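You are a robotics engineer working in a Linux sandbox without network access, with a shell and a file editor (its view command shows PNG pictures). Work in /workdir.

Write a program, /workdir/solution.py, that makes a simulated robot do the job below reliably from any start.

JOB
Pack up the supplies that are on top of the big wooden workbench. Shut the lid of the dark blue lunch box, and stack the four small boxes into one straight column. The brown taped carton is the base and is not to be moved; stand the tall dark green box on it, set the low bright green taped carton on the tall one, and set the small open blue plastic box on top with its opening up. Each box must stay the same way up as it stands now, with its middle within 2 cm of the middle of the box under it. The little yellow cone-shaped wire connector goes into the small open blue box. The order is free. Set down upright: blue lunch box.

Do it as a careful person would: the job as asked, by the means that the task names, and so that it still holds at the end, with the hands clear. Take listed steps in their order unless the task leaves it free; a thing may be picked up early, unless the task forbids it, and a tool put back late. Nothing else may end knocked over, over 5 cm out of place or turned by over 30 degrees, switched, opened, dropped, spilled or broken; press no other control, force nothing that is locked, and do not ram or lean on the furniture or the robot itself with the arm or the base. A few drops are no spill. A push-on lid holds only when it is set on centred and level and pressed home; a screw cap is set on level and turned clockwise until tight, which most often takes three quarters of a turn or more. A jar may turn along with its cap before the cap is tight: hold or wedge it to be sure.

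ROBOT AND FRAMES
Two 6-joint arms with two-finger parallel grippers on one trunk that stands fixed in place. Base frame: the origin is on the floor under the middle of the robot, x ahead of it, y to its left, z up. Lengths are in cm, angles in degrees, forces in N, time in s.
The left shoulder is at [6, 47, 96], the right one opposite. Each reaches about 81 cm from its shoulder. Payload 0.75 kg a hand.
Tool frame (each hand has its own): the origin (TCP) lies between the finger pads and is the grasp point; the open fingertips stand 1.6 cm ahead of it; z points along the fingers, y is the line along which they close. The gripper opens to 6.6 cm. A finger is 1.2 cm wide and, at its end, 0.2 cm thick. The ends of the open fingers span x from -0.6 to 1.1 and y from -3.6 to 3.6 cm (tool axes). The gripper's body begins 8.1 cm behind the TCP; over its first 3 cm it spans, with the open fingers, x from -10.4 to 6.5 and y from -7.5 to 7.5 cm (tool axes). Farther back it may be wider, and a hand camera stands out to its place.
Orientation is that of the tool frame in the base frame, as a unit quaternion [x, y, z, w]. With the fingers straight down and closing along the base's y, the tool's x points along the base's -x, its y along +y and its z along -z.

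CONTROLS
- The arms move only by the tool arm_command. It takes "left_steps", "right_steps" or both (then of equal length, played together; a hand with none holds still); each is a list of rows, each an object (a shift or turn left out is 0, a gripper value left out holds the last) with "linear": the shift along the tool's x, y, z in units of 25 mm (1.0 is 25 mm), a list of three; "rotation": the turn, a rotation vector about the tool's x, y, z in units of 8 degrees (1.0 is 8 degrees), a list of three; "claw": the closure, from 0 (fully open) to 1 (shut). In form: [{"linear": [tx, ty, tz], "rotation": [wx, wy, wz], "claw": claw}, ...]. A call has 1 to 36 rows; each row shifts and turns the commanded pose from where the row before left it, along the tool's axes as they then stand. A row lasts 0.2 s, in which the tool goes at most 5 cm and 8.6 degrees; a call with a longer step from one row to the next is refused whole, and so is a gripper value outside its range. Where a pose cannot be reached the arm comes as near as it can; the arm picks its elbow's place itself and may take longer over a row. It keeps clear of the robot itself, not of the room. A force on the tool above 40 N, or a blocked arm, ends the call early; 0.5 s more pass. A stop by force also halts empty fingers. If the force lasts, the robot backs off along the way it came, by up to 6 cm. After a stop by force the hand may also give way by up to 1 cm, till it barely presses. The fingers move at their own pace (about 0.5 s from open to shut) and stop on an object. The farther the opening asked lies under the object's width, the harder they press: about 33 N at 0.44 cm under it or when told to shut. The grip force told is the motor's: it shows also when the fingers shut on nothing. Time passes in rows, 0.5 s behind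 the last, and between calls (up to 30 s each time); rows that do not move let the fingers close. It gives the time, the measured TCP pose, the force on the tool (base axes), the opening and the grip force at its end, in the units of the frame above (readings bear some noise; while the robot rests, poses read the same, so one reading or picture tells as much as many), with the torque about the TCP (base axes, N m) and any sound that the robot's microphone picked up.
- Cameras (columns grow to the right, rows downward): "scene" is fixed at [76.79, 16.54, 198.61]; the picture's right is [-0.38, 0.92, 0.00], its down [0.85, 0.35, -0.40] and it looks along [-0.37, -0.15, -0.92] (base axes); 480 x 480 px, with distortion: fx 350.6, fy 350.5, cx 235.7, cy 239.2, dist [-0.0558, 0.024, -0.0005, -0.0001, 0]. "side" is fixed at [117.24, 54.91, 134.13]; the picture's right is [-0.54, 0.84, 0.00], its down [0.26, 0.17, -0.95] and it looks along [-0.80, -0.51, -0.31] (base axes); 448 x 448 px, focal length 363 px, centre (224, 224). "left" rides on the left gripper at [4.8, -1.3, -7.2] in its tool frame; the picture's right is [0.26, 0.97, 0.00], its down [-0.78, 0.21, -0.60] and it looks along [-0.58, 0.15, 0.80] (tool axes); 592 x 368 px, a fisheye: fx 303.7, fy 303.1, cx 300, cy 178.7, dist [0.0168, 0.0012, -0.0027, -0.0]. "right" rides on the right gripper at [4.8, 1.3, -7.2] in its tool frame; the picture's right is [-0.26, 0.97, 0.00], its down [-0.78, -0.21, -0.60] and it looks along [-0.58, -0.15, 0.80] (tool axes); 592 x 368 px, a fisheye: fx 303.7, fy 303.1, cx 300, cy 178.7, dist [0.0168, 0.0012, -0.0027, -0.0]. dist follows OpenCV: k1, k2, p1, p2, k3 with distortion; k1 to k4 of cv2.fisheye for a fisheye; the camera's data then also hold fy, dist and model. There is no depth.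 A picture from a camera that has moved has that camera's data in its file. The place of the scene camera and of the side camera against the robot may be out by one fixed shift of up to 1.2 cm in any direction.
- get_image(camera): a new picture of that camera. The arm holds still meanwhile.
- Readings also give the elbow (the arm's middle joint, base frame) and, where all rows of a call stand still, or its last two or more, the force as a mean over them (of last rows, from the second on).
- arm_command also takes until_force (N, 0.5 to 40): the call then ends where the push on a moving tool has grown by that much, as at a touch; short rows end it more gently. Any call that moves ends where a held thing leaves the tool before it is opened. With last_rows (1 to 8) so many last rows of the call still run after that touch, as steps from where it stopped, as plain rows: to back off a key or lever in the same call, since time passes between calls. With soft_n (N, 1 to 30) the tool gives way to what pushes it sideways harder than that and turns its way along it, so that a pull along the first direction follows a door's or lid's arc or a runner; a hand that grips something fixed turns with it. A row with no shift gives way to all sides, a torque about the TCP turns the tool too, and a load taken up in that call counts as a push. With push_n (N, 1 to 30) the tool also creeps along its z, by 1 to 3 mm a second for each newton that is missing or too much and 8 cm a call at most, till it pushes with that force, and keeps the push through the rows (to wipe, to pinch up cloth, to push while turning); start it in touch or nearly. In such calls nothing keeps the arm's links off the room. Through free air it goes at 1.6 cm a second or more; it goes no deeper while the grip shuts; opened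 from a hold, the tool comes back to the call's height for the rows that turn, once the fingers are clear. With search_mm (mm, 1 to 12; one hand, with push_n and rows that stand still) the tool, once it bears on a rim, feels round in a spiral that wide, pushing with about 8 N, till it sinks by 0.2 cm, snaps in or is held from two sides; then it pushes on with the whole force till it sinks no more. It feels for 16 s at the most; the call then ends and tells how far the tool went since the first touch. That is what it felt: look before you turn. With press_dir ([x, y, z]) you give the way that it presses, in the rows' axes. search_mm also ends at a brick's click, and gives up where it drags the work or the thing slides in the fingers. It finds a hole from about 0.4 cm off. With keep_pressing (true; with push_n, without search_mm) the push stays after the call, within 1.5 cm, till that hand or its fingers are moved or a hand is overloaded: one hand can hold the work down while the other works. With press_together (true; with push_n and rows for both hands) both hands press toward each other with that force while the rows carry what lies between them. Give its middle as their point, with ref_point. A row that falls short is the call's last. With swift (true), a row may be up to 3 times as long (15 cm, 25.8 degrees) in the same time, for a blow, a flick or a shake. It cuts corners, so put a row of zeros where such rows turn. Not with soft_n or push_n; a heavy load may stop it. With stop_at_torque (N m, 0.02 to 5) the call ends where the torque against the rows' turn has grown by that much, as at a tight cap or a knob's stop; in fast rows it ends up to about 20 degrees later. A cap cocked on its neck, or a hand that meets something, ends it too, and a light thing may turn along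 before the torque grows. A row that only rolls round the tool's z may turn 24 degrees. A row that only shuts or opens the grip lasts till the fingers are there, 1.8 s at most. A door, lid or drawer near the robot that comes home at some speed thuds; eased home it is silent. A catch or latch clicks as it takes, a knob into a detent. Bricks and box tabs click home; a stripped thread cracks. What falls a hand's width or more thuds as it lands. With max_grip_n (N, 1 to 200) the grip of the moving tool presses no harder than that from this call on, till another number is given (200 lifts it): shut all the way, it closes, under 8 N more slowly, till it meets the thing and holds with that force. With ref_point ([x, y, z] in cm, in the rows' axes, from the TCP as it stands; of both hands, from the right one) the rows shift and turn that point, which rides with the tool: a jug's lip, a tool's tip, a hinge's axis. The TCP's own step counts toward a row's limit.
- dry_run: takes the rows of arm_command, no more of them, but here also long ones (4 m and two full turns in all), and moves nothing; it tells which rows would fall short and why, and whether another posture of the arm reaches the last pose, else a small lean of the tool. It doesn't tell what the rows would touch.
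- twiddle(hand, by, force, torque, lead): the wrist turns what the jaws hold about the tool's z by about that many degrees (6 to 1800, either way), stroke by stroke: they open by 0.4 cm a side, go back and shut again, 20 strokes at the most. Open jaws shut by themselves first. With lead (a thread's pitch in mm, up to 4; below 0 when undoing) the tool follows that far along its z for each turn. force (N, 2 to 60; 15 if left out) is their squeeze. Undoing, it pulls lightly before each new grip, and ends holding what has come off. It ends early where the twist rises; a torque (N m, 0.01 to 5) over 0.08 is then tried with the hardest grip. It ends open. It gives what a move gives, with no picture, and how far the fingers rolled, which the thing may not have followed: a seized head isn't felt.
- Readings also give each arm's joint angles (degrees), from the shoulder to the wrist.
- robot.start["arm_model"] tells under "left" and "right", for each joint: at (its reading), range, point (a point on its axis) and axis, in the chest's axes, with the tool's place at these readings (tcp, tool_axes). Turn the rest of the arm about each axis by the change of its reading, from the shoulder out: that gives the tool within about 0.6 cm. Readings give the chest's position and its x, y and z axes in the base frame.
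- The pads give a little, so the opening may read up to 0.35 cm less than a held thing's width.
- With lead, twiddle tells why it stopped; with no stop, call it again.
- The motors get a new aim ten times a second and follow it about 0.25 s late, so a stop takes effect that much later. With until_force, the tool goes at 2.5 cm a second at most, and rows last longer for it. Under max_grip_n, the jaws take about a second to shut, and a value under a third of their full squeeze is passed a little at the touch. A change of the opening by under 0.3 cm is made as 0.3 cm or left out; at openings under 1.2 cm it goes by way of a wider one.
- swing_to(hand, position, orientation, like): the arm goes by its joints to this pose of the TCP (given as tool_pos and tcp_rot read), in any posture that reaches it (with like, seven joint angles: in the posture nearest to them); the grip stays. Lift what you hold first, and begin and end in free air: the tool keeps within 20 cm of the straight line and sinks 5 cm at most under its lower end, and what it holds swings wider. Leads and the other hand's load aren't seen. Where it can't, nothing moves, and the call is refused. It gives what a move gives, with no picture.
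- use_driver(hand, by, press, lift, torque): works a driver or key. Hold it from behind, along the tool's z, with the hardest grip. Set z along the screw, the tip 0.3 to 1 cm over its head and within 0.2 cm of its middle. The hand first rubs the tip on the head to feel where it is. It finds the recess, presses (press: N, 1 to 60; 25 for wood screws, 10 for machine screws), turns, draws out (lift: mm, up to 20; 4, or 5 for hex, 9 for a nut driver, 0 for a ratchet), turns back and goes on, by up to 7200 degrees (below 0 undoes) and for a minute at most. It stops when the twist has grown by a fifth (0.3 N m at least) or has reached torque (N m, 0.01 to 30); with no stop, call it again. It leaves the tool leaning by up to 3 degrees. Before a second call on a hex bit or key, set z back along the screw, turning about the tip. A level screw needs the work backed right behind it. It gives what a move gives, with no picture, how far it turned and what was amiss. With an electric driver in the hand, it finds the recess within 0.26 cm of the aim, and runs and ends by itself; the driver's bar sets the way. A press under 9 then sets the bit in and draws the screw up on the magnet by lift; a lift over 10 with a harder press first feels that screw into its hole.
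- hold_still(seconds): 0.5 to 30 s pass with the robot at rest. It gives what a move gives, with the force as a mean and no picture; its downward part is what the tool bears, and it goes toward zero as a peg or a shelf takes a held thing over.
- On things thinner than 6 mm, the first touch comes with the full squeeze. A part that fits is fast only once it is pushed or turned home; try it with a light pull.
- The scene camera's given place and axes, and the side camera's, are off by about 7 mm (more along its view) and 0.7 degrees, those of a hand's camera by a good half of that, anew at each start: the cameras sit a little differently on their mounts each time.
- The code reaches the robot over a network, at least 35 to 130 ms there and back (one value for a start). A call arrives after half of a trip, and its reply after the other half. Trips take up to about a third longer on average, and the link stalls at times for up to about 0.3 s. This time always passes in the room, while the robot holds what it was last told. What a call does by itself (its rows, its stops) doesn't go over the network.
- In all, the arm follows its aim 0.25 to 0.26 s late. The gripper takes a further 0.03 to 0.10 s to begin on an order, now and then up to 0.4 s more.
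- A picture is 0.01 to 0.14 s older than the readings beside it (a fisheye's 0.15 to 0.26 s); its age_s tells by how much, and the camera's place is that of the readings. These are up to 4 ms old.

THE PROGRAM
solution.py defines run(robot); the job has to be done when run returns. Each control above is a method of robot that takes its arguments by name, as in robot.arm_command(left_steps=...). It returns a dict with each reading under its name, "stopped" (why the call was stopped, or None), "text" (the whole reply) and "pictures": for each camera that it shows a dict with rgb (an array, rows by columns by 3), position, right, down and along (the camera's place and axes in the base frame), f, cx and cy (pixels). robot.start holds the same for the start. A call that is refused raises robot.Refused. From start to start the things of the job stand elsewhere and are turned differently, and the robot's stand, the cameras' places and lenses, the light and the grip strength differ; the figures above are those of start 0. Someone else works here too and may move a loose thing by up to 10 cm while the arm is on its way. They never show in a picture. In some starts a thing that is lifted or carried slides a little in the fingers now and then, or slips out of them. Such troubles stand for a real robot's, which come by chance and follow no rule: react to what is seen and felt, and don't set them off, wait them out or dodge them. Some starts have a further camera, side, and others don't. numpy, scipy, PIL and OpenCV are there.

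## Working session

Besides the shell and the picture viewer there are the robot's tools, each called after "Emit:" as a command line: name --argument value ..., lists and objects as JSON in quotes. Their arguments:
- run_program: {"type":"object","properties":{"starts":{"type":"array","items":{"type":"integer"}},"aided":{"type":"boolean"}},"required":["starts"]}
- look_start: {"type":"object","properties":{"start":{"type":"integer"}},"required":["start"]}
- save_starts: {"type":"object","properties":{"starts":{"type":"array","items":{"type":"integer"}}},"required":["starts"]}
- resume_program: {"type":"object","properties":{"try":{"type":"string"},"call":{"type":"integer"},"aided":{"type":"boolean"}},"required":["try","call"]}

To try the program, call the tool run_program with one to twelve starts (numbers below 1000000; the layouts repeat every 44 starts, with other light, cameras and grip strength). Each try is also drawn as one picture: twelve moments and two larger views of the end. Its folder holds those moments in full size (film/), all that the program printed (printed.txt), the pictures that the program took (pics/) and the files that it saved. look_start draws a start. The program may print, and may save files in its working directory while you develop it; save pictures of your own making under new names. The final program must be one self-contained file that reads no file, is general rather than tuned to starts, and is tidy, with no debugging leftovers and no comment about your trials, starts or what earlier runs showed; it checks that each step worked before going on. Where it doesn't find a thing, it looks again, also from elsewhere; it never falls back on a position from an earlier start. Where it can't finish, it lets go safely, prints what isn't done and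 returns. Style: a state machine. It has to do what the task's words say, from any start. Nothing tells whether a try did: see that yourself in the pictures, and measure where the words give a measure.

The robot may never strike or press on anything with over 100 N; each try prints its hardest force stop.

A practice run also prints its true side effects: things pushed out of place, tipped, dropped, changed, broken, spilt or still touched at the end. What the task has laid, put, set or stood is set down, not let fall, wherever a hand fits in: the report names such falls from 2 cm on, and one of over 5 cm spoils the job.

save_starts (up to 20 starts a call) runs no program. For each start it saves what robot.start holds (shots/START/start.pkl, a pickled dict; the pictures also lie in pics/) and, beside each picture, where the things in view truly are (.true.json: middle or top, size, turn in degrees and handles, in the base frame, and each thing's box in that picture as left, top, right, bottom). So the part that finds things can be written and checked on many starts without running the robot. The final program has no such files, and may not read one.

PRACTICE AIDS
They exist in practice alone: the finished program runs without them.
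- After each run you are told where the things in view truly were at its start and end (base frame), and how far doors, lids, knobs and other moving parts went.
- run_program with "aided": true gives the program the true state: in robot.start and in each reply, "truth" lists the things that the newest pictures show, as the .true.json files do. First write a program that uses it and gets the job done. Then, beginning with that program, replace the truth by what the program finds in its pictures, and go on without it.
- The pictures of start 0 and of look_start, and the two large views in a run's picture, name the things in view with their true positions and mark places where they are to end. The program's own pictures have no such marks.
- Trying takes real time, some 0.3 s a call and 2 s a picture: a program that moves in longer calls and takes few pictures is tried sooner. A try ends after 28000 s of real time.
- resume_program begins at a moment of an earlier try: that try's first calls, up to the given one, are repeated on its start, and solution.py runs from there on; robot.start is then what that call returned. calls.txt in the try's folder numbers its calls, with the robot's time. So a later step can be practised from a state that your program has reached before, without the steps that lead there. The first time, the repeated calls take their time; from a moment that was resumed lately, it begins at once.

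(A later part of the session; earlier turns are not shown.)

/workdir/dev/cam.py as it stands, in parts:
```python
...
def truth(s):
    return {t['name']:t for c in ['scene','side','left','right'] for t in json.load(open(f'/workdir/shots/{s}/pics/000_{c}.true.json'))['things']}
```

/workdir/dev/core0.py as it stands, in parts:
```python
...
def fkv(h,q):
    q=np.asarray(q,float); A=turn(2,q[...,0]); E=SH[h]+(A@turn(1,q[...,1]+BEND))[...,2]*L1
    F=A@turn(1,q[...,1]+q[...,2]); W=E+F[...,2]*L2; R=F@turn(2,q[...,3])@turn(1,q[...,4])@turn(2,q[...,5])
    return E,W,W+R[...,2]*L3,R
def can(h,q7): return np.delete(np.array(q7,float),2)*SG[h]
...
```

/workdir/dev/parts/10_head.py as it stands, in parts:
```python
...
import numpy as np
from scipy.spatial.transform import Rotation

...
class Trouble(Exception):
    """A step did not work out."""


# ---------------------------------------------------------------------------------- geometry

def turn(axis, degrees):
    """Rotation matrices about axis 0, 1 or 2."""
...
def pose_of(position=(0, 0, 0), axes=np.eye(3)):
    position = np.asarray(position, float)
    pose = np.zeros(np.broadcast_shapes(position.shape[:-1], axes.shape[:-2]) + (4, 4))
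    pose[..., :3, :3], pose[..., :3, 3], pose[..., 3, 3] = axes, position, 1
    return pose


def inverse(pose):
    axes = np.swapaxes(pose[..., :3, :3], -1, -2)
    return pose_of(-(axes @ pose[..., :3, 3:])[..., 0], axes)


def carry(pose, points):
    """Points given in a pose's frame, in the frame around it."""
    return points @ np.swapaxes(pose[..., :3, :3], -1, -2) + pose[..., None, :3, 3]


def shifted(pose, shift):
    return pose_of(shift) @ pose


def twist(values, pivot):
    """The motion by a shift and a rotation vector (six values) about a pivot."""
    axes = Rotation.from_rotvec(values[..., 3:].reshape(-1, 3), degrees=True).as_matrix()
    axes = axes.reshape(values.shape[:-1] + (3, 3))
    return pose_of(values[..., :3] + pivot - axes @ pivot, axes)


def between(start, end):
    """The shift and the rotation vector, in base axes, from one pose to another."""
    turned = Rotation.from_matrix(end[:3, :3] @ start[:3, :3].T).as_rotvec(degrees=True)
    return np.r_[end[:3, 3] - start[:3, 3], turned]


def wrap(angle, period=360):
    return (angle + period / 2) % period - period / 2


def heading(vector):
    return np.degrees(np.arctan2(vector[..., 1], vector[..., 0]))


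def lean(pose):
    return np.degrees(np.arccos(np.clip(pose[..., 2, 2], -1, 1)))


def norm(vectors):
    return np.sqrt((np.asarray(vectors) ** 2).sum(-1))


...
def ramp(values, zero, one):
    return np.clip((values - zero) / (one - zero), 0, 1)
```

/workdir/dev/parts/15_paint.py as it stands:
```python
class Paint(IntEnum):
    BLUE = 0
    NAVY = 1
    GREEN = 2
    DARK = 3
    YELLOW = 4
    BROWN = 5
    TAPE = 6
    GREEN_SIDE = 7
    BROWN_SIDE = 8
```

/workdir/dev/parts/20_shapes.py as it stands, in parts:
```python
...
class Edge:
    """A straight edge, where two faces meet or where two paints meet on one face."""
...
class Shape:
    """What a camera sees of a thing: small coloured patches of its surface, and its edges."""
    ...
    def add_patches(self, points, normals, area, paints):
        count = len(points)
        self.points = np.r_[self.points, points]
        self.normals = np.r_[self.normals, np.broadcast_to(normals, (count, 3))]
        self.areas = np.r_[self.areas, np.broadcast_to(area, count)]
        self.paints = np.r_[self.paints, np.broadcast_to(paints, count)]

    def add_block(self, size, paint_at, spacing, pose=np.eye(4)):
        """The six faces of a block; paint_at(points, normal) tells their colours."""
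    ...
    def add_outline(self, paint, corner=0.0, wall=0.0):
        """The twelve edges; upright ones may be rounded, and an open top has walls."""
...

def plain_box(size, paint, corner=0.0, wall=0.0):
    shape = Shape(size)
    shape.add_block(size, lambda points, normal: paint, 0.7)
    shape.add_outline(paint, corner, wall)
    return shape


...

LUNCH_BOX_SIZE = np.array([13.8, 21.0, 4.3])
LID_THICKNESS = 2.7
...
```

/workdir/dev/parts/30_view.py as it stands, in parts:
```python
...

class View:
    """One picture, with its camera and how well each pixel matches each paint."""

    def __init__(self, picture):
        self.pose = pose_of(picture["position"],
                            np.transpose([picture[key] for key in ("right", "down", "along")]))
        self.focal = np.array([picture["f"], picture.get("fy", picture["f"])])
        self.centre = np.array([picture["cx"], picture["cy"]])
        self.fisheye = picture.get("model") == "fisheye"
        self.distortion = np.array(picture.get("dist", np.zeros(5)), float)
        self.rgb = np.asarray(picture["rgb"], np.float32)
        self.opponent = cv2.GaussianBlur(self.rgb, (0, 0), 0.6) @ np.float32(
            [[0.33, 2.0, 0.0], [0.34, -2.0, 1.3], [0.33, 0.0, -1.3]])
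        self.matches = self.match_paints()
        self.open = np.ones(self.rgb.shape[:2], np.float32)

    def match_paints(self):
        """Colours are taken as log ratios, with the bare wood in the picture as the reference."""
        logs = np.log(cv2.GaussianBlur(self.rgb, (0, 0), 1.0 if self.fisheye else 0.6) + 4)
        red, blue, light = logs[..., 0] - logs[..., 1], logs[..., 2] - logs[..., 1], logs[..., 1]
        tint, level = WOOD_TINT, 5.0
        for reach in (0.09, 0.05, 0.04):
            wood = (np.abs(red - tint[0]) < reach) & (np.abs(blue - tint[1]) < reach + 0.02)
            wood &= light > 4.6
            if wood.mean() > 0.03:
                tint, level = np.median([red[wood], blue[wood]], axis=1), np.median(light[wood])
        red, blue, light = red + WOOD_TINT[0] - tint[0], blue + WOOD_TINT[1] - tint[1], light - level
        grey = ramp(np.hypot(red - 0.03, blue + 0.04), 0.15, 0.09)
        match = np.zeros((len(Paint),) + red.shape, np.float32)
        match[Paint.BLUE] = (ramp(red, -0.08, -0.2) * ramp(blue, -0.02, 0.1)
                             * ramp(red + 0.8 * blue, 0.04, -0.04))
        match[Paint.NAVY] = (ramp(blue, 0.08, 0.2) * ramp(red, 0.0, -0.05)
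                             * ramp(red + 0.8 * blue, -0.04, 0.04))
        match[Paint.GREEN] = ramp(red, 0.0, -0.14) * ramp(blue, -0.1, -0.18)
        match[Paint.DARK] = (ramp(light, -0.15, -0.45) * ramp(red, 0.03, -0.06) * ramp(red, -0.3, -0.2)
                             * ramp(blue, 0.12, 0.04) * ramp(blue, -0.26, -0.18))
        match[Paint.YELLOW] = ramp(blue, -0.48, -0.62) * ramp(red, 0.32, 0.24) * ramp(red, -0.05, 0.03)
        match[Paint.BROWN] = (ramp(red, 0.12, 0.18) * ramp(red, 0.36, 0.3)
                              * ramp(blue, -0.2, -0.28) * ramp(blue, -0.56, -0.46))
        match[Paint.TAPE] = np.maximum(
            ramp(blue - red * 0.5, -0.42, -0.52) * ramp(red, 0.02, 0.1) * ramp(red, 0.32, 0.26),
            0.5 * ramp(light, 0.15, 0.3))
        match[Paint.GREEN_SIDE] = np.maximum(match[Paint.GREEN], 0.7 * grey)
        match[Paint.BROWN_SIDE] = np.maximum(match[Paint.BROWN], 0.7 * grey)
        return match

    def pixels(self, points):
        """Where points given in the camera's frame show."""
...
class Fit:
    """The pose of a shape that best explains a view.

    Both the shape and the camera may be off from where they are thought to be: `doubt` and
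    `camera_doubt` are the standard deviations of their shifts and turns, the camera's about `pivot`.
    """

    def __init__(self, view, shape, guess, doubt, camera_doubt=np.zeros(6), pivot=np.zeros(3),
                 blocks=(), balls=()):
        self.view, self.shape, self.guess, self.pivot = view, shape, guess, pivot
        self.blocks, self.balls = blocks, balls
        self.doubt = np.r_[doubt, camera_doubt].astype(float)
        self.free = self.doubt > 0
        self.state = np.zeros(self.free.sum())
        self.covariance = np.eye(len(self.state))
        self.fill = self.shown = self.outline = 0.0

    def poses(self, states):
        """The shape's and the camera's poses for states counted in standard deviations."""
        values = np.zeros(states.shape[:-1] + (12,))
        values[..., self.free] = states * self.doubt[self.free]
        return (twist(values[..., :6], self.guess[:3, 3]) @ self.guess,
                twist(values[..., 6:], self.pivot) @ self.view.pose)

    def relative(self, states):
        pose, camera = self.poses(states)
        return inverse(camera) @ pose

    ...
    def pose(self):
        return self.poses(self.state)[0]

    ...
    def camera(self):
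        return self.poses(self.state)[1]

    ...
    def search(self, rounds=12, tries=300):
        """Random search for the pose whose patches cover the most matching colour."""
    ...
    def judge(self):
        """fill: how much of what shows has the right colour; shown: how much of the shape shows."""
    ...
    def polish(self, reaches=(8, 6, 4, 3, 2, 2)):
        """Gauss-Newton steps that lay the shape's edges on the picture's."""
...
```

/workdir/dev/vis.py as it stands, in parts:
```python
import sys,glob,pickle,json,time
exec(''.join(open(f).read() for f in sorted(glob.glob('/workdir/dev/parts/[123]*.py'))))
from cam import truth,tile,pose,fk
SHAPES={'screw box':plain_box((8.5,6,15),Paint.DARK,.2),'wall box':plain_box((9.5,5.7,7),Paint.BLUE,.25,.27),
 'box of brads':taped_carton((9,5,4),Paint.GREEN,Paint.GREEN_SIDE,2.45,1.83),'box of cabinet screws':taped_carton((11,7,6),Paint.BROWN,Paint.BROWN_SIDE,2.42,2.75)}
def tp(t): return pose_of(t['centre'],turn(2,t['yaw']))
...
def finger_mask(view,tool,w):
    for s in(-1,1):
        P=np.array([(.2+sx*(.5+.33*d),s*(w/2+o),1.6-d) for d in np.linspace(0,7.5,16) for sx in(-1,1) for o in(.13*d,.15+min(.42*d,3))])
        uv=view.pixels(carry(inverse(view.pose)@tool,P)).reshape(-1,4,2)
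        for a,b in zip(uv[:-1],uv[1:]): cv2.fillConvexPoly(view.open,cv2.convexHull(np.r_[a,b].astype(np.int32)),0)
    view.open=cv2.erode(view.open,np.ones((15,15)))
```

View /workdir/dev/a.png

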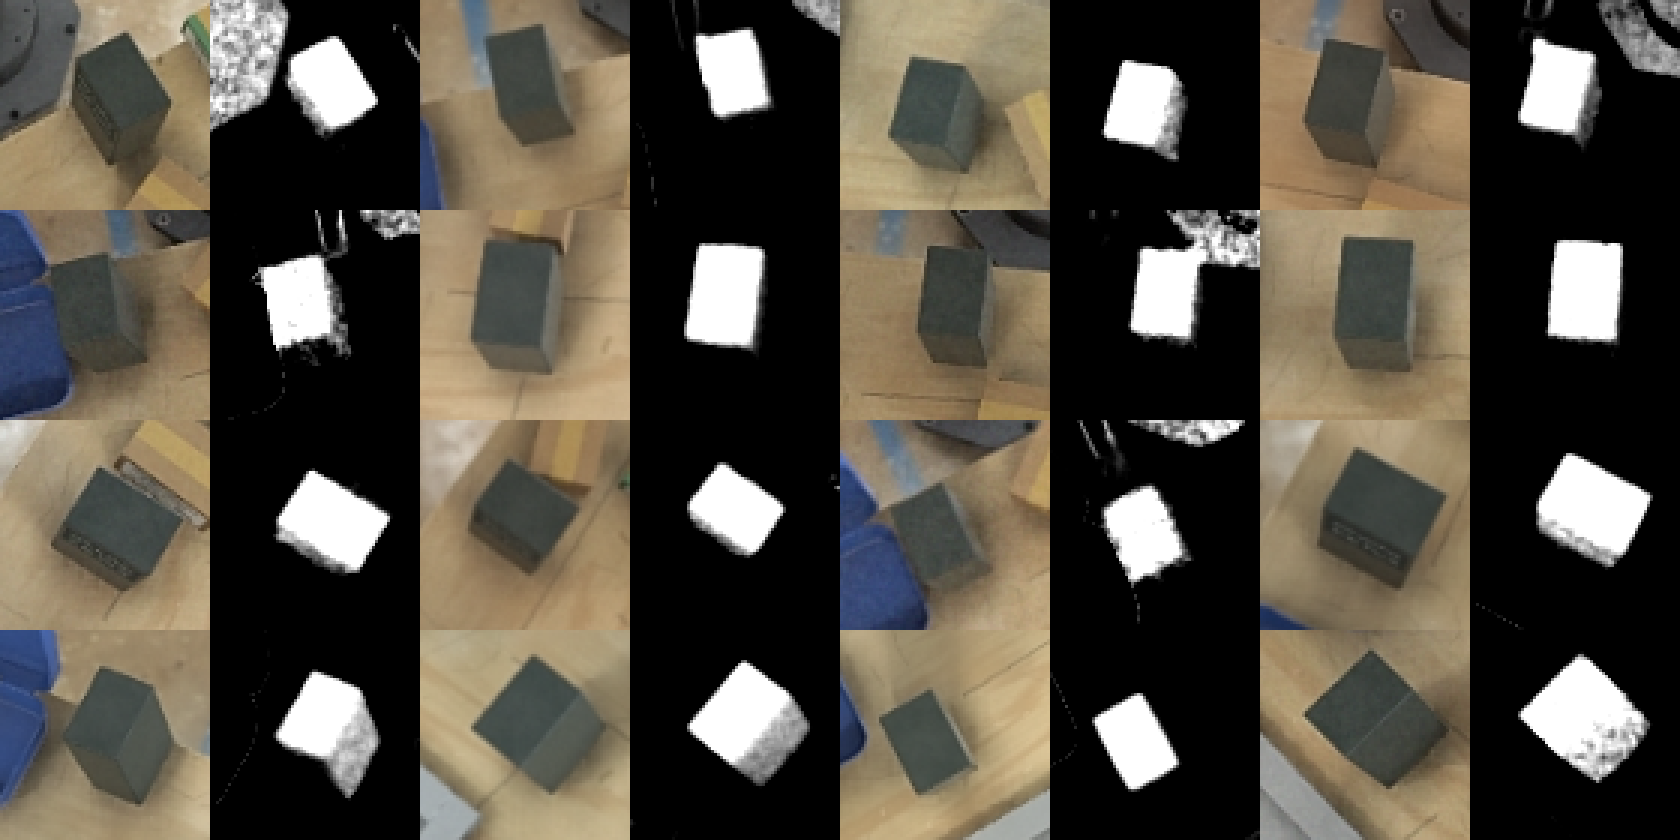

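```bash
cd /workdir; head -5 runs/007_start10/printed.txt; wc -l runs/*/printed.txt; cat > dev/b7.py <<'E'
import re,glob,numpy as np
np.set_printoptions(linewidth=200,suppress=True,precision=2)
for f in sorted(glob.glob('/workdir/runs/007*/printed.txt')):
  for side in('left','right'):
    D=[]
    for l in open(f):
        m=re.match(r'(left|right) \[(.*?)\] -> \[(.*?)\] err \[(.*?)\] (.*)',l)
        if m and m[5]=='None' and m[1]==side: D.append([np.array(m[i].split(),float) for i in(2,3,4)])
    if len(D)<8: continue
    D=np.array(D); q0,q,e=D[:,0],D[:,1],D[:,2]; d=q-q0; r=np.radians
    up=np.sin(r(q[:,1]+11.3)); fo=np.sin(r(q[:,1]+q[:,2])); ha=np.sin(r(q[:,1]+q[:,2]+q[:,4]))
    print(f[-20:],side,len(D))
    for j in range(6):
        for s in(1,-1):
            m=(d[:,j]*s>3)&(np.abs(e).max(1)<6)
            if j==1 and m.sum()>3:
                g=up+0.55*fo+.1*ha; A=np.c_[np.ones(m.sum()),g[m]]; c=np.linalg.lstsq(A,e[m,j],rcond=None)[0]; print('  q2',s,c,np.std(A@c-e[m,j]).round(2),g[m].min().round(1),g[m].max().round(1),end='')
            elif m.sum(): print('  j%d %+d %.2f±%.2f'%(j,s,e[m,j].mean(),e[m,j].std()),end='')
    print()
E
python3 dev/b7.py; python3 - <<'E'
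import pickle
log=pickle.load(open('/workdir/runs/007_start10/log.pkl','rb'))
for n,k,o in log[3:6]:
    print(n,{a:b for a,b in o.items() if a not in('pictures','truth')})
E
```

```text
left [  0. -24.  91.  -0. 109.  -0.] -> [ 10. -25.  85.   0. 100.   0.] err [-0.1  1.   0.9 -0.   0.3  0.2] None
right [ -0. -24.  91.   0. 109.   0.] -> [-10. -25.  85.   0. 100.   0.] err [-0.1  1.3  0.6  0.1  0.6 -0.1] None
left [ 10. -24.  86.  -0. 100.   0.] -> [  1.  -1. 113.  -5.  18.   6.] err [ 0.2  0.1 -0.2 -0.1  0.5  0.1] None
left [  1.  -0. 113.  -5.  18.   6.] -> [ -48.    3.  120.   83.   37. -107.] err [ 0.3  0.2 -0.1 -0.3 -0.5  0. ] None
left [ -48.    3.  120.   82.   37. -107.] -> [-17.  -5. 110. -20.  34.  28.] err [-0.2  2.   0.7  0.3  0.3 -0.3] None
   91 runs/004_start0/printed.txt
   77 runs/005_start10/printed.txt
    0 runs/006_start10/printed.txt
   26 runs/007_start10/printed.txt
   21 runs/007_start18/printed.txt
   29 runs/007_start27/printed.txt
   18 runs/007_start3/printed.txt
  262 total
_start10/printed.txt left 16
  j0 +1 -0.27±0.12  j0 -1 0.14±0.08  q2 1 [-0.61  0.95] 0.15 0.8 1.3  q2 -1 [0.86 1.42] 0.2 0.3 1.0  j2 +1 -0.24±0.19  j2 -1 0.93±0.41  j3 +1 -0.10±0.79  j3 -1 0.21±0.39  j4 +1 -0.36±0.25  j4 -1 0.37±0.07  j5 +1 -0.31±0.45  j5 -1 0.03±0.74
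_start10/printed.txt right 9
  j0 +1 -0.33±0.12  j0 -1 0.20±0.19  q2 1 [-0.23  0.44] 0.08 0.6 1.5  q2 -1 [0.93 1.88] 0.12 0.3 0.7  j2 +1 -0.30±0.00  j2 -1 0.96±0.24  j3 +1 -0.25±0.05  j3 -1 0.60±0.21  j4 +1 -0.40±0.00  j4 -1 0.40±0.12  j5 +1 -0.38±0.23  j5 -1 0.35±0.15
_start18/printed.txt left 16
  j0 +1 -0.34±0.15  j0 -1 0.24±0.16  q2 1 [-0.43  0.6 ] 0.11 0.5 1.3  q2 -1 [0.84 1.49] 0.14 0.2 1.0  j2 +1 -0.06±0.23  j2 -1 0.85±0.25  j3 +1 -0.39±0.39  j3 -1 0.43±0.41  j4 +1 -0.40±0.21  j4 -1 0.43±0.25  j5 +1 -0.43±0.45  j5 -1 0.34±0.22
_start27/printed.txt left 16
  j0 +1 -0.26±0.17  j0 -1 0.16±0.11  q2 1 [0.04 0.05] 0.08 0.6 1.3  q2 -1 [0.98 1.5 ] 0.09 0.3 1.1  j2 +1 -0.20±0.19  j2 -1 0.79±0.12  j3 +1 -0.65±0.20  j3 -1 0.83±1.00  j4 +1 -0.12±0.21  j4 -1 0.33±0.22  j5 +1 -0.78±1.05  j5 -1 0.31±0.24
arm_command {'stopped': None, 'text': "time_s: 3.2\nleft_tool_pos: [31.42, 51.43, 120.92]\nleft_tcp_rot: [-0.084, 0.984, 0.013, 0.154]\nleft_ft_force: [-1.4, -1.1, -8.9]\nleft_moment: [-0.14, 0.25, -0.01]\nleft_gripper_width: 6.59\nleft_finger_force: 0.0\nleft_joint angles: [-9.9, -24.0, 0.0, 85.9, 0.0, 100.3, -0.2]\nleft_elbow: [-0.73, 45.79, 125.78]\nright_tool_pos: [28.36, -47.0, 117.67]\nright_tcp_rot: [0.001, 0.999, 0.002, 0.036]\nright_ft_force: [8.3, -0.4, 2.7]\nright_moment: [-0.03, -0.23, 0.0]\nright_gripper_width: 6.59\nright_finger_force: 0.1\nright_joint angles: [-0.1, -23.8, 0.0, 90.7, 0.2, 109.0, 0.0]\nright_elbow: [-0.71, -47.0, 125.9]\nleft joints allow a turn about the tool's z of: [170.0, -170.0]\nchest position: [-0.02, -0.01, 96.0]\nchest axes: [[1.0, 0.0, 0.0], [0.0, 1.0, 0.0], [0.0, 0.0, 1.0]]", 'time_s': 3.2, 'left_tool_pos': [31.42, 51.43, 120.92], 'left_tcp_rot': [-0.084, 0.984, 0.013, 0.154], 'left_ft_force': [-1.4, -1.1, -8.9], 'left_moment': [-0.14, 0.25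, -0.01], 'left_gripper_width': 6.59, 'left_finger_force': 0.0, 'left_joint angles': [-9.9, -24.0, 0.0, 85.9, 0.0, 100.3, -0.2], 'left_elbow': [-0.73, 45.79, 125.78], 'right_tool_pos': [28.36, -47.0, 117.67], 'right_tcp_rot': [0.001, 0.999, 0.002, 0.036], 'right_ft_force': [8.3, -0.4, 2.7], 'right_moment': [-0.03, -0.23, 0.0], 'right_gripper_width': 6.59, 'right_finger_force': 0.1, 'right_joint angles': [-0.1, -23.8, 0.0, 90.7, 0.2, 109.0, 0.0], 'right_elbow': [-0.71, -47.0, 125.9], "left joints allow a turn about the tool's z of": [170.0, -170.0], 'chest position': [-0.02, -0.01, 96.0], 'chest axes': [[1.0, 0.0, 0.0], [0.0, 1.0, 0.0], [0.0, 0.0, 1.0]]}
arm_command {'stopped': None, 'text': "time_s: 4.8\nleft_tool_pos: [31.48, 51.48, 121.02]\nleft_tcp_rot: [-0.085, 0.984, 0.013, 0.156]\nleft_ft_force: [0.5, -1.7, -7.7]\nleft_moment: [-0.12, 0.3, -0.05]\nleft_gripper_width: 6.59\nleft_finger_force: 0.0\nleft_joint angles: [-10.0, -24.0, 0.0, 85.8, 0.0, 100.2, -0.2]\nleft_elbow: [-0.73, 45.79, 125.78]\nright_tool_pos: [31.47, -51.47, 120.96]\nright_tcp_rot: [0.086, 0.984, -0.013, 0.153]\nright_ft_force: [-0.2, 1.3, -7.6]\nright_moment: [0.03, 0.42, -0.07]\nright_gripper_width: 6.59\nright_finger_force: 0.1\nright_joint angles: [-10.1, -23.7, 0.0, 85.6, 0.1, 100.6, -0.1]\nright_elbow: [-0.49, -45.79, 125.9]\nright joints allow a turn about the tool's z of: [170.0, -170.0]\nchest position: [-0.02, -0.01, 96.0]\nchest axes: [[1.0, 0.0, 0.0], [0.0, 1.0, 0.0], [0.0, 0.0, 1.0]]", 'time_s': 4.8, 'left_tool_pos': [31.48, 51.48, 121.02], 'left_tcp_rot': [-0.085, 0.984, 0.013, 0.156], 'left_ft_force': [0.5, -1.7, -7.7], 'left_moment': [-0.12, 0.3, -0.05], 'left_gripper_width': 6.59, 'left_finger_force': 0.0, 'left_joint angles': [-10.0, -24.0, 0.0, 85.8, 0.0, 100.2, -0.2], 'left_elbow':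 [-0.73, 45.79, 125.78], 'right_tool_pos': [31.47, -51.47, 120.96], 'right_tcp_rot': [0.086, 0.984, -0.013, 0.153], 'right_ft_force': [-0.2, 1.3, -7.6], 'right_moment': [0.03, 0.42, -0.07], 'right_gripper_width': 6.59, 'right_finger_force': 0.1, 'right_joint angles': [-10.1, -23.7, 0.0, 85.6, 0.1, 100.6, -0.1], 'right_elbow': [-0.49, -45.79, 125.9], "right joints allow a turn about the tool's z of": [170.0, -170.0], 'chest position': [-0.02, -0.01, 96.0], 'chest axes': [[1.0, 0.0, 0.0], [0.0, 1.0, 0.0], [0.0, 0.0, 1.0]]}
get_image {'stopped': None, 'text': 'taken', 'taken': ''}
```

```bash
cd /workdir/dev; cat > b8.py <<'E'
from vis import *
from core0 import *
import core0,kin
core0.__dict__.update(kin.__dict__)
np.set_printoptions(linewidth=200,suppress=True,precision=2)
D={}
for run,s in(('007_start10',10),('007_start18',18),('004_start0',0)):
    log=pickle.load(open(f'/workdir/runs/{run}/log.pkl','rb')); T=truth(s)
    for n,k,o in log:
        if 'left_tool_pos' in o: last=o
        if n=='get_image' and k['camera'] in('left','right'):
            h=k['camera']; v=View(o['pictures'][h]); tool=pose_of(*pose(last,h)); finger_mask(v,tool,last[h+'_gripper_width']); es=[]
            for name,sh in SHAPES.items():
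                bl=[(tp(T[m]),SHAPES[m].size+.6) for m in SHAPES if m!=name]
                f=Fit(v,sh,tp(T[name]),np.zeros(6),[.8,.8,.8,3.5,3.5,3.5],tool[:3,3],bl).judge()
                if f.shown<.75 or norm(f.relative(f.state)[:3,3])>34: continue
                f.search().polish()
                if f.fill>.6 and f.outline>.7: es.append((f.outline,between(tool,f.camera@inverse(v.pose)@tool)))
            if es: D.setdefault((s,h),[]).append((can(h,last[h+'_joint angles']),max(es,key=lambda e:e[0])[1]))
pickle.dump(D,open('/tmp/D.pkl','wb'))
E
sed -i '1i import numpy as np' core0.py; python3 b8.py; cat > b9.py <<'E'
from vis import *
import core0,kin
core0.__dict__.update(kin.__dict__)
np.set_printoptions(linewidth=200,suppress=True,precision=2)
D=pickle.load(open('/tmp/D.pkl','rb'))
def P(h,q): _,_,p,R=core0.fkv(h,q); return pose_of(p,R)
W=np.array([1/.25]*3+[1/.7]*3)
for (s,h),d in D.items():
    if len(d)<6: continue
    e=np.array([x[1] for x in d]); print(s,h,len(d),'mean',e.mean(0),'std',e.std(0))
    def feats(q,m):
        p=P(h,q); R=p[:3,:3]; J=np.array([between(p,P(h,q+.1*u))/.1 for u in np.eye(6)]).T; I=np.eye(6)
        toolr=np.r_[np.zeros((3,3)),R]; tools=np.r_[R,np.zeros((3,3))]
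        return {'world':np.c_[I[:,:3],I[:,3:]*3],'tool':np.c_[I[:,:3],toolr*3],'tool2':np.c_[I[:,:3],tools*.4,toolr*3,I[:,3:]*1],'joint':np.c_[I[:,:3]*.5,tools*.4,toolr*.5,J*[.5,.7,.7,2,2,3]]}[m]
    for m in('world','tool','tool2','joint'):
        A=np.array([feats(x[0],m) for x in d]); r=[];r1=[]
        for i in range(len(d)):
            k=np.arange(len(d))!=i; a=(A[k]*W[:,None]).reshape(-1,A.shape[2]); c=np.linalg.solve(a.T@a+np.eye(a.shape[1]),a.T@(e[k]*W).ravel()); r.append(A[i]@c-e[i])
        print('   ',m.ljust(6),np.sqrt(np.mean(np.square(r),0)),c[-6:]*[.5,.7,.7,2,2,3] if m=='joint' else '')
E
python3 b9.py
```

```text
10 left 12 mean [-0.2  -0.37  0.22  1.36 -2.63 -1.18] std [0.32 0.57 0.18 0.83 0.83 1.12]
    world  [0.35 0.62 0.2  0.9  0.9  1.22] 
    tool   [0.35 0.62 0.2  1.28 0.99 1.5 ] 
    tool2  [0.31 0.63 0.22 0.96 0.95 1.09] 
    joint  [0.15 0.33 0.13 0.25 0.27 0.31] [-0.63 -0.07  0.24  3.28 -1.5  -0.77]
18 left 10 mean [-0.73  0.24  0.54  0.49 -1.5   1.42] std [0.32 0.46 0.28 0.34 1.24 0.48]
    world  [0.35 0.51 0.31 0.38 1.38 0.54] 
    tool   [0.35 0.51 0.31 0.7  1.46 0.59] 
    tool2  [0.28 0.35 0.27 0.33 1.34 0.52] 
    joint  [0.22 0.21 0.28 0.39 1.45 0.94] [ 0.07  0.28 -0.65  1.49  0.05 -1.56]
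```

```bash
cd /workdir/dev; python3 - <<'E'
s=open('parts/30_view.py').read()
s=s.replace('''    Both the shape and the camera may be off from where they are thought to be: `doubt` and
    `camera_doubt` are the standard deviations of their shifts and turns, the camera's about `pivot`.
    """

    def __init__(self, view, shape, guess, doubt, camera_doubt=np.zeros(6), pivot=np.zeros(3),
                 blocks=(), balls=()):
        self.view, self.shape, self.guess, self.pivot = view, shape, guess, pivot
        self.blocks, self.balls = blocks, balls
        self.doubt = np.r_[doubt, camera_doubt].astype(float)
        self.free = self.doubt > 0
        self.state = np.zeros(self.free.sum())
''','''    Both the shape and the camera may be off from where they are thought to be. `doubt` holds the
    standard deviations of the shape's shift and turn; `camera_doubt` is the square root of the
    covariance of the camera's shift and turn about `pivot`.
    """

    def __init__(self, view, shape, guess, doubt, camera_doubt=np.zeros((6, 0)), pivot=np.zeros(3),
                 blocks=(), balls=()):
        self.view, self.shape, self.guess, self.pivot = view, shape, guess, pivot
        self.blocks, self.balls = blocks, balls
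        self.doubt = block_diag(np.diag(doubt)[:, np.array(doubt) > 0], camera_doubt)
        self.state = np.zeros(self.doubt.shape[1])
''')
s=s.replace('''        values = np.zeros(states.shape[:-1] + (12,))
        values[..., self.free] = states * self.doubt[self.free]
''','''        values = states @ self.doubt.T
''')
s=s.replace('''        match[Paint.BROWN_SIDE] = np.maximum(match[Paint.BROWN], 0.7 * grey)
''','''        match[Paint.BROWN_SIDE] = np.maximum(match[Paint.BROWN], 0.7 * grey)
        match[Paint.DARK_SIDE] = np.maximum(
            match[Paint.DARK], 0.55 * ramp(light, -0.3, -0.55) * ramp(blue, 0.12, 0.04))
''')
open('parts/30_view.py','w').write(s)
s=open('parts/15_paint.py').read().replace("    BROWN_SIDE = 8\n","    BROWN_SIDE = 8\n    DARK_SIDE = 9\n"); open('parts/15_paint.py','w').write(s)
s=open('parts/10_head.py').read().replace("from scipy.spatial","from scipy.linalg import block_diag\nfrom scipy.spatial"); open('parts/10_head.py','w').write(s)
s=open('parts/20_shapes.py').read()
s=s.replace('''def plain_box(size, paint, corner=0.0, wall=0.0):
    shape = Shape(size)
    shape.add_block(size, lambda points, normal: paint, 0.7)
    shape.add_outline(paint, corner, wall)
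''','''def plain_box(size, paint, side_paint, corner, wall=0.0):
    shape = Shape(size)
    shape.add_block(size, lambda points, normal: paint if normal[2] else side_paint, 0.7)
    shape.add_outline(side_paint, corner, wall)
''')
open('parts/20_shapes.py','w').write(s)
s=open('vis.py').read().replace("Paint.DARK,.2)","Paint.DARK,Paint.DARK_SIDE,.2)").replace("Paint.BLUE,.25","Paint.BLUE,Paint.BLUE,.25"); open('vis.py','w').write(s)
E
cat > parts/40_arm.py <<'E'
# -------------------------------------------------------------------------------------- arms

UPPER_ARM, FOREARM, HAND, ELBOW_BEND = 30.594, 30.0, 20.0, 11.31
JOINT_LIMITS = np.array([[-130, -90, 26, -168, -100, -168], [130, 66, 166, 168, 122, 168]])
WIDE_OPEN = 6.6


def links(joints):
    """The elbow, the wrist and the tool's pose, counted from the shoulder."""
    q = np.moveaxis(joints, -1, 0)
    swing = turn(2, q[0])
    elbow = (swing @ turn(1, q[1] + ELBOW_BEND))[..., 2] * UPPER_ARM
    forearm = swing @ turn(1, q[1] + q[2])
    wrist = elbow + forearm[..., 2] * FOREARM
    axes = forearm @ turn(2, q[3]) @ turn(1, q[4]) @ turn(2, q[5])
    return elbow, wrist, pose_of(wrist + axes[..., 2] * HAND, axes)


def joints_for(tool):
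    """The inverse of links, with the forearm rolled by under 90 degrees; NaN out of reach."""
    wrist = tool[..., :3, 3] - tool[..., :3, 2] * HAND
    span = np.where(norm(wrist) < UPPER_ARM + FOREARM, np.maximum(norm(wrist), 1), np.nan)
    slope = np.degrees(np.arctan2(norm(wrist[..., :2]), wrist[..., 2]))
    upper, lower = (np.degrees(np.arccos(np.clip((a * a + span * span - b * b) / (2 * a * span), -1, 1)))
                    for a, b in ((UPPER_ARM, FOREARM), (FOREARM, UPPER_ARM)))
    rest = np.swapaxes(turn(2, heading(wrist)) @ turn(1, slope + lower), -1, -2) @ tool[..., :3, :3]
    way = np.where(rest[..., 0, 2] < 0, -1, 1)[..., None]
    return np.stack([heading(wrist), slope - upper - ELBOW_BEND, upper + lower + ELBOW_BEND,
                     heading(way * rest[..., :, 2]), way[..., 0] * lean(rest),
                     heading(way * rest[..., 2, :] * [-1, 1, 1])], -1)


def flipped(joints):
    """The other posture of the wrist for the same pose."""
    return wrap(joints * [1, 1, 1, 1, -1, 1] + [0, 0, 0, 180, 0, 180])


def allowed(joints):
    return ((joints > JOINT_LIMITS[0]) & (joints < JOINT_LIMITS[1])).all(-1)


def jacobian(joints):
    """The tool's shift and turn for a degree of each joint."""
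    tools = links(joints + np.r_[np.zeros((1, 6)), 0.01 * np.eye(6)])[2]
    return np.transpose([between(tools[0], tool) for tool in tools[1:]]) / 0.01


def joints_near(joints, tool, stiffness):
    """Joints near the given ones that put the TCP at the tool's place, turned nearly like it."""
    weights = np.array([30, 30, 30, 1, 1, 1])
    moved = joints.copy()
    for _ in range(3):
        slopes = np.r_[jacobian(moved) * weights[:, None], stiffness * np.eye(6)]
        misses = np.r_[between(links(moved)[2], tool) * weights, stiffness * (joints - moved)]
        moved = moved + np.clip(np.linalg.lstsq(slopes, misses, rcond=None)[0], -10, 10)
    return moved


def hand_balls(opening):
    """The hand's outline in the tool frame, as balls (x, y, z, radius); the fingers come first."""
    fingers = [(0.3 - 0.07 * min(depth, 3) + across * (0.5 + 0.29 * depth),
                side * (opening / 2 + 0.16 + 0.41 * depth), 1.6 - depth, 0)
               for depth in (0, 1.5, 3, 4.5, 6, 7.5) for across in (-1, 1) for side in (-1, 1)]
    rail = [(0, y, -10, 2.6) for y in np.linspace(-5.5, 5.5, 5)]
    cameras = [(4.7, y, -8.2, 1.8) for y in (-1.5, 1.5)] + [(-9, 0, -12, 3.5)]
    return np.array(fingers + rail + cameras + [(4, 0, -11, 2.6), (-1, 0, -14, 3.5), (0, 0, -19, 4.5)])


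def carry_balls(pose, balls):
    middles = carry(pose, balls[:, :3])
    return np.concatenate([middles, np.broadcast_to(balls[:, 3:], middles.shape[:-1] + (1,))], -1)


class Arm:
    """One arm: where its hand truly is, and how to make its soft joints go where they should.

    The true pose is that of the joints as read plus `error` (six joint offsets and a shift),
    which is learnt from the hand's camera.
    """

    ERROR_AT_START = np.diag([0.6, 0.6, 0.8, 2.5, 2.0, 2.5, 2.0, 2.0, 0.7]) ** 2
    ERROR_PER_MOVE = np.diag([0.2, 0.2, 0.3, 0.8, 0.8, 0.8, 0.3, 0.3, 0.3]) ** 2

    def __init__(self, robot, side):
        self.robot, self.side = robot, side
        self.outward = 1 if side == "left" else -1
        self.shoulder = np.array([6.0, 47.0 * self.outward, 96.0])
        self.signs = np.where([1, 0, 0, 1, 0, 1], -self.outward, 1)
        self.home = np.array([10.0 * self.outward, -25, 85, 0, 100, 0])
        self.error, self.error_doubt = np.zeros(9), self.ERROR_AT_START
        self.extra_lag = np.zeros((2, 6))
        self.load = self.grip = None
        self.read(robot.start)
        self.aim = self.joints_at_look = self.joints
        self.mount = self.given_mount = inverse(self.pose) @ camera_pose(robot.start["pictures"][side])

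    def read(self, reply):
        axes = Rotation.from_quat(reply[f"{self.side}_tcp_rot"]).as_matrix()
        self.joints = np.delete(reply[f"{self.side}_joint angles"], 2) * self.signs
        self.read_pose(pose_of(reply[f"{self.side}_tool_pos"], axes))
        self.opening = reply[f"{self.side}_gripper_width"]

    def read_pose(self, pose):
        self.joints = joints_near(self.joints, shifted(pose, -self.shoulder), 0.5)

    @property
    def origin(self):
        return self.shoulder + self.error[6:]

    @property
    def pose(self):
        return self.pose_at(self.joints)

    def pose_at(self, joints):
        return shifted(links(joints + self.error[:6])[2], self.origin)

    def joints_at(self, poses):
        return joints_for(shifted(poses, -self.origin)) - self.error[:6]

    def balls_at(self, joints, opening=None):
        """The hand and the forearm in the base frame."""
        elbow, wrist, tool = links(joints + self.error[:6])
        hand = carry_balls(tool, hand_balls(self.opening if opening is None else opening))
        forearm = elbow[..., None, :] + np.linspace(0, 0.85, 6)[:, None] * (wrist - elbow)[..., None, :]
        forearm = np.concatenate([forearm, np.full(forearm.shape[:-1] + (1,), 4.0)], -1)
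        return np.concatenate([hand, forearm], -2) + np.r_[self.origin, 0]

    def blocks(self):
        """Blocks around the whole arm, for the other one to keep clear of."""
        elbow, wrist, _ = links(self.joints)
        q = self.joints
        return [(pose_of(self.origin + elbow / 2, turn(2, q[0]) @ turn(1, q[1])), np.array([16, 9, 38])),
                (pose_of(self.origin + (elbow + wrist) / 2, turn(2, q[0]) @ turn(1, q[1] + q[2])),
                 np.array([9, 9, 38])),
                (self.pose @ pose_of((-2.5, 0, -15.5)), np.array([20, 16, 16])),
                (self.pose @ pose_of((0, 0, -3)), np.array([6, self.opening + 6, 9]))]

    def camera_doubt(self):
        """How far off the hand's pose may be (see Fit), after the way gone since the last look."""
        travel = np.abs(self.joints - self.joints_at_look).max()
        self.error_doubt = self.error_doubt + self.ERROR_PER_MOVE * np.clip(travel / 30, 0.2, 1.5)
        self.joints_at_look = self.joints
        return np.linalg.cholesky(self.error_slopes() @ self.error_doubt @ self.error_slopes().T)

    def error_slopes(self):
        return np.c_[jacobian(self.joints + self.error[:6]), np.eye(6, 3)]

    def correct(self, pose, covariance):
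        """Take in a better estimate of the hand's pose."""
        slopes = self.error_slopes()
        before = slopes @ self.error_doubt @ slopes.T
        gain = self.error_doubt @ slopes.T @ np.linalg.inv(before)
        for _ in range(3):
            self.error = self.error + gain @ between(self.pose, pose)
        self.error_doubt = self.error_doubt - 0.9 * gain @ (before - covariance) @ gain.T

    def lag(self, joints, ways):
        """How far weight and friction keep each joint from its aim after a move that way."""
        lever = np.sin(np.radians([joints[1] + ELBOW_BEND, joints[1] + joints[2]])) @ [1, 0.6]
        sag = np.array([-0.05, 0.3 + 1.05 * lever, 0.33, 0, 0, 0])
        friction = np.array([0.24, 0.6 + 0.5 * abs(lever), 0.53, 0.35, 0.35, 0.3])
        return sag - ways * friction + np.where(ways > 0, *self.extra_lag)

    def aims_along(self, path):
        """What to command so that the joints follow the path, and the way each one goes last."""
        lag, ways, aims = self.joints - self.aim, np.zeros(6), [self.aim]
        for before, after in zip(path[:-1], path[1:]):
            moving = np.abs(after - before) > 0.02
            ways = np.where(moving, np.sign(after - before), ways)
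            lag = np.where(moving, self.lag(after, ways), lag)
            aims += [before - lag, after - lag] if len(aims) == 1 else [after - lag]
        return np.array(aims), ways

    @staticmethod
    def rows_along(aims, pace):
        """Rows of at most `pace` cm each that start and end gently."""
        tools = links(aims)[2]
        steps = np.max([norm(np.diff(tools[:, :3, 3], axis=0)) / pace,
                        norm(np.diff(aims, axis=0)) / min(1.5 * pace + 1, 5.5),
                        np.abs(np.diff(aims[:, 1:], axis=0).sum(-1)) / 6], axis=0)
        done = np.r_[0, np.cumsum(steps + 1e-6)]
        count = int(np.ceil(done[-1])) + 2
        speeds = np.minimum(1, 0.45 * np.minimum(np.arange(count, 0, -1), np.arange(count) + 1))
        marks = np.r_[0, np.cumsum(speeds)] * done[-1] / speeds.sum()
        tools = links(np.transpose([np.interp(marks, done, column) for column in aims.T]))[2]
        moves = [between(np.eye(4), move) for move in inverse(tools[:-1]) @ tools[1:]]
        return [{"linear": (move[:3] / 2.5).tolist(), "rotation": (move[3:] / 8).tolist()}
                for move in moves]

    def send(self, rows, **options):
        reply = self.robot.arm_command(**{f"{self.side}_steps": rows}, **options)
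        self.read(reply)
        if reply["stopped"]:
            self.aim = self.joints
        return reply

    def follow(self, path, pace, touching=False):
        """Go along a path of joints."""
        aims, ways = self.aims_along(path)
        rows = self.rows_along(aims, pace) + [{"linear": [0, 0, 0]}]
        self.aim = aims[-1]
        for first in range(0, len(rows), 36):
            stopped = self.send(rows[first:first + 36])["stopped"]
            if stopped:
                raise Stopped(f"the {self.side} arm was stopped: {stopped}")
        surprise = np.clip(self.joints - path[-1], -0.8, 0.8) * (np.abs(path[-1] - path[0]) > 0.6)
        if not touching:
            self.extra_lag += 0.7 * surprise * [ways > 0, ways < 0]

    def line(self, goal, start=None):
        """The joints along the straight way to a pose."""
        path = [self.joints if start is None else start]
        begin = self.pose_at(path[0])
        move = between(begin, goal)
        count = int(max(norm(move[:3]), norm(move[3:]) / 3)) + 1
        for share in np.arange(1, count + 1) / count:
            pose = shifted(twist(move * share, begin[:3, 3]) @ begin, -self.origin)
            path.append(joints_near(path[-1] + self.error[:6], pose, 0.15) - self.error[:6])
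        return np.array(path)

    def slide(self, goal, pace=1.5, within=0.3, touching=False):
        """Go straight to a pose, and make up for what the joints fall short of it."""
        for _ in range(1 if touching else 3):
            path = self.line(goal)
            if not allowed(path[-1]):
                raise Trouble(f"the {self.side} arm cannot reach that far")
            self.follow(path, pace, touching)
            if norm(between(self.pose, goal)[:3]) < within:
                break

    def set_opening(self, opening, **options):
        self.send([{"claw": float(np.clip(1 - opening / WIDE_OPEN, 0, 1))}, {"linear": [0, 0, 0]}], **options)

    def swing(self, joints):
        """Go to these joints by the robot's own way, which also tells where the command stands."""
        tool = shifted(links(joints)[2], self.shoulder)
        self.read(self.robot.swing_to(
            hand=self.side, position=tool[:3, 3].tolist(),
            orientation=Rotation.from_matrix(tool[:3, :3]).as_quat().tolist(),
            like=np.insert(joints * self.signs, 2, 0).tolist()))
        self.aim = joints


E
python3 - <<'E'
s=open('/workdir/dev/parts/30_view.py').read()
s=s.replace('''class View:
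''','''def camera_pose(picture):
    axes = Rotation.from_matrix(np.transpose([picture[key] for key in ("right", "down", "along")]))
    return pose_of(picture["position"], axes.as_matrix())


class View:
''').replace('''        self.pose = pose_of(picture["position"],
                            np.transpose([picture[key] for key in ("right", "down", "along")]))
''','''        self.pose = camera_pose(picture)
''')
open('/workdir/dev/parts/30_view.py','w').write(s)
s=open('/workdir/dev/parts/10_head.py').read()
s=s.replace('''    """A step did not work out."""
''','''    """A step did not work out."""


class Stopped(Trouble):
    """The robot ended a move early."""
''')
open('/workdir/dev/parts/10_head.py','w').write(s)
E
sed -i 's/\[123\]\*.py/[1-8]*.py/' vis.py; python3 - <<'E'
import sys; sys.path.insert(0,'/workdir/dev')
from vis import *
np.set_printoptions(linewidth=200,suppress=True,precision=4)
class R: start=pickle.load(open('/workdir/shots/3/start.pkl','rb'))
for h in('left','right'):
    a=Arm(R,h); print(a.joints,R.start[h+'_joint angles'],a.pose[:3,3],R.start[h+'_tool_pos']); print(a.mount[:3])
print({k:v for k,v in R.start['pictures']['left'].items() if k!='rgb'})
q=np.random.uniform(*JOINT_LIMITS,(5,6)); q[:,1]=10; q[:,2]=90; print(q); print(joints_for(links(q)[2])); print(flipped(joints_for(links(q)[2])))
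E
```

```text
[ -0.0507 -17.4585  83.6266   0.004  114.1906  -0.1509] [0.1, -17.4, 0.0, 83.6, 0.0, 114.2, 0.1] [ 30.04  46.98 118.54] [30.04, 46.98, 118.54]
[[ 0.2552 -0.7757 -0.5772  4.5966]
 [ 0.9669  0.2046  0.1526 -1.2913]
 [-0.0003 -0.5971  0.8022 -7.0614]]
[ 59.8015  21.419   33.4055   0.1663 125.6522  59.675 ] [59.8, 21.5, 0.0, 33.4, 0.2, 125.6, 59.7] [ 26.53   -11.6299 119.02  ] [26.53, -11.63, 119.02]
[[-0.2568 -0.7747 -0.5778  4.8498]
 [ 0.9665 -0.2063 -0.1529  1.3155]
 [-0.0008 -0.5977  0.8017 -7.1978]]
{'position': array([ 25.49,  45.68, 125.63]), 'right': array([-0.2569,  0.9664,  0.002 ]), 'down': array([0.779 , 0.2059, 0.5922]), 'along': array([ 0.5719,  0.1537, -0.8058]), 'f': 303.7, 'cx': 300.0, 'cy': 178.7, 'fy': 303.1, 'dist': array([ 0.0168,  0.0012, -0.0027, -0.    ]), 'model': 'fisheye', 'age_s': 0.173}
[[ 66.7918  10.      90.     159.1055 -15.3603 157.4977]
 [-58.7355  10.      90.     157.6331  -8.618  164.1627]
 [-76.7108  10.      90.      14.237   72.9239  94.9676]
 [ 68.4345  10.      90.     -15.0586  23.1514  95.9385]
 [-50.5556  10.      90.     112.8148   0.3733 165.3204]]
[[ 66.7918  10.      90.     -20.8945  15.3603 -22.5023]
 [-58.7355  10.      90.     -22.3669   8.618  -15.8373]
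 [-76.7108  10.      90.      14.237   72.9239  94.9676]
 [ 68.4345  10.      90.     -15.0586  23.1514  95.9385]
 [-50.5556  10.      90.     -67.1852  -0.3733 -14.6796]]
[[  66.7918   10.       90.      159.1055  -15.3603  157.4977]
 [ -58.7355   10.       90.      157.6331   -8.618   164.1627]
 [ -76.7108   10.       90.     -165.763   -72.9239  -85.0324]
 [  68.4345   10.       90.      164.9414  -23.1514  -84.0615]
 [ -50.5556   10.       90.      112.8148    0.3733  165.3204]]
```

```bash
cd /workdir/dev; python3 - <<'E'
s=open('parts/20_shapes.py').read()
s=s.replace('''LUNCH_BOX_SIZE =''','''def fingertips(opening):
    """The outline of the fingers' ends as the hand's own camera sees it, in the tool frame."""
    shape = Shape((2.6, opening, 2.8))
    for side in (-1, 1):
        corners = (np.array([(1.39, 1.31, -1.2), (0.81, 0.16, 1.6), (0.81, 0, 1.6), (-0.17, 0, 1.6),
                             (-1.18, 0.28, -1.2)]) + Y * opening / 2) * [1, side, 1]
        shape.add_patches(corners.mean(0)[None], X - Z, 1.0, Paint.FINGER)
        for a, b in corners[[(0, 1), (2, 3), (3, 4)], :]:
            shape.edges.append(Edge((a + b) / 2, (b - a) / 2, (X - Z,), Paint.FINGER,
                                    corners.mean(0) - (a + b) / 2))
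    return shape


LUNCH_BOX_SIZE =''')
open('parts/20_shapes.py','w').write(s)
s=open('parts/15_paint.py').read().replace("    DARK_SIDE = 9\n","    DARK_SIDE = 9\n    FINGER = 10\n"); open('parts/15_paint.py','w').write(s)
s=open('parts/30_view.py').read()
s=s.replace('''        return match
''','''        match[Paint.FINGER] = ramp(self.opponent[..., 0], 95, 70)
        return match
''')
open('parts/30_view.py','w').write(s)
E
cat > c1.py <<'E'
from vis import *
np.set_printoptions(linewidth=200,suppress=True,precision=2)
out={'left':[],'right':[]}
for s in range(0,40):
    st=pickle.load(open(f'/workdir/shots/{s}/start.pkl','rb'))
    for h in out:
        v=View(st['pictures'][h]); tool=pose_of(*pose(st,h)); fits=[]
        for k in range(8):
            f=Fit(v,fingertips(st[h+'_gripper_width']),tool,np.zeros(6),np.diag([.35,.35,.35,.4,.4,.4]),v.pose[:3,3])
            if k: f.state=RANDOM.normal(size=6)
            fits.append(f.polish((14,10,6,4,3,3)))
            if f.outline>.93: break
        f=max(fits,key=lambda f:f.outline); m=inverse(tool)@f.camera; g=inverse(tool)@v.pose
        out[h].append(np.r_[f.outline,len(fits),m[:3,3],g[:3,3],Rotation.from_matrix(m[:3,:3]).as_euler('xyz',degrees=True),Rotation.from_matrix(g[:3,:3]).as_euler('xyz',degrees=True)])
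for h,a in out.items():
    a=np.array(a); print(h,np.sort(a[:,0])[:8],a[:,1].max()); a=a[a[:,0]>.9]; print(a.mean(0)); print(a.std(0))
E
python3 c1.py
```

```text
left [0.37 0.71 0.72 0.73 0.79 0.82 0.82 0.84] 8.0
[  0.98   2.52   4.69  -1.28  -7.17   4.84  -1.28  -7.32 -36.67   0.09  75.2  -36.66   0.01  75.17]
[0.03 2.62 0.35 0.14 0.44 0.04 0.03 0.02 0.12 0.16 0.47 0.08 0.07 0.06]
right [0.88 0.98 0.99 0.99 0.99 0.99 0.99 0.99] 8.0
[  1.     1.67   4.83   1.26  -7.26   4.83   1.28  -7.19 -36.67  -0.05 104.95 -36.66   0.01 104.84]
[0.   1.27 0.33 0.24 0.32 0.03 0.03 0.02 0.16 0.14 0.19 0.06 0.07 0.05]
```

```bash
cd /workdir/dev; cat > c2.py <<'E'
from vis import *
np.set_printoptions(linewidth=200,suppress=True,precision=2)
for s in range(0,16):
    st=pickle.load(open(f'/workdir/shots/{s}/start.pkl','rb'))
    print(s,*[(inverse(pose_of(*pose(st,h)))@camera_pose(st['pictures'][h]))[:3,3] for h in('left','right')],st['left_tool_pos'],st['right_tool_pos'],st['left_tcp_rot'])
E
python3 c2.py
```

```text
0 [ 4.9  -1.23 -7.34] [ 4.83  1.25 -7.19] [30.0, 47.01, 115.78] [30.06, -47.01, 115.83] [0.001, 1.0, -0.001, -0.004]
1 [ 4.86 -1.23 -7.32] [ 4.83  1.25 -7.18] [30.06, 46.95, 118.86] [25.35, -14.18, 119.16] [0.0, 1.0, 0.001, -0.004]
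2 [ 4.83 -1.3  -7.32] [ 4.85  1.31 -7.2 ] [26.38, 12.13, 119.1] [26.46, -12.0, 119.1] [0.001, 1.0, 0.005, -0.003]
3 [ 4.6  -1.29 -7.06] [ 4.85  1.32 -7.2 ] [30.04, 46.98, 118.54] [26.53, -11.63, 119.02] [-0.001, 1.0, 0.0, -0.003]
4 [ 4.88 -1.27 -7.3 ] [ 4.82  1.28 -7.16] [30.09, 47.0, 118.71] [26.06, -12.78, 119.07] [-0.002, 1.0, 0.0, -0.003]
5 [ 4.8  -1.26 -7.32] [ 4.88  1.25 -7.19] [26.33, 12.34, 119.15] [30.09, -47.01, 115.84] [0.0, 1.0, 0.003, -0.003]
6 [ 4.87 -1.29 -7.26] [ 4.84  1.3  -7.21] [30.07, 47.03, 118.86] [29.44, -19.74, 119.15] [0.0, 1.0, 0.0, -0.004]
7 [ 4.89 -1.25 -7.28] [ 4.8   1.28 -7.19] [30.06, 46.97, 118.82] [25.9, -13.1, 119.14] [-0.001, 1.0, 0.001, -0.003]
8 [ 4.8  -1.29 -7.25] [ 4.86  1.27 -7.2 ] [30.07, 47.0, 118.96] [25.29, -14.17, 119.14] [0.001, 1.0, 0.0, -0.004]
9 [ 4.87 -1.29 -7.31] [ 4.78  1.27 -7.19] [30.05, 46.99, 118.73] [26.38, -12.1, 119.15] [-0.001, 1.0, 0.001, -0.004]
10 [ 4.89 -1.24 -7.32] [ 4.81  1.28 -7.21] [30.03, 46.99, 115.81] [30.05, -46.99, 115.83] [-0.002, 1.0, 0.001, -0.003]
11 [ 4.82 -1.3  -7.31] [ 4.87  1.3  -7.21] [25.71, 13.45, 119.13] [27.14, -63.81, 118.36] [0.001, 1.0, 0.004, -0.003]
12 [ 4.82 -1.34 -7.33] [ 4.8   1.28 -7.21] [30.06, 47.04, 115.76] [30.02, -47.02, 115.79] [0.001, 1.0, -0.001, -0.004]
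13 [ 4.78 -1.32 -7.33] [ 4.88  1.31 -7.2 ] [25.99, 13.01, 119.1] [25.72, -13.37, 119.14] [0.0, 1.0, 0.005, -0.003]
14 [ 4.78 -1.29 -7.32] [ 4.87  1.32 -7.16] [30.09, 47.05, 118.62] [26.02, -12.86, 119.05] [0.001, 1.0, 0.0, -0.003]
15 [ 4.81 -1.29 -7.33] [ 4.84  1.3  -7.18] [30.07, 47.0, 119.1] [28.32, -21.37, 119.2] [0.001, 1.0, 0.0, -0.003]
```

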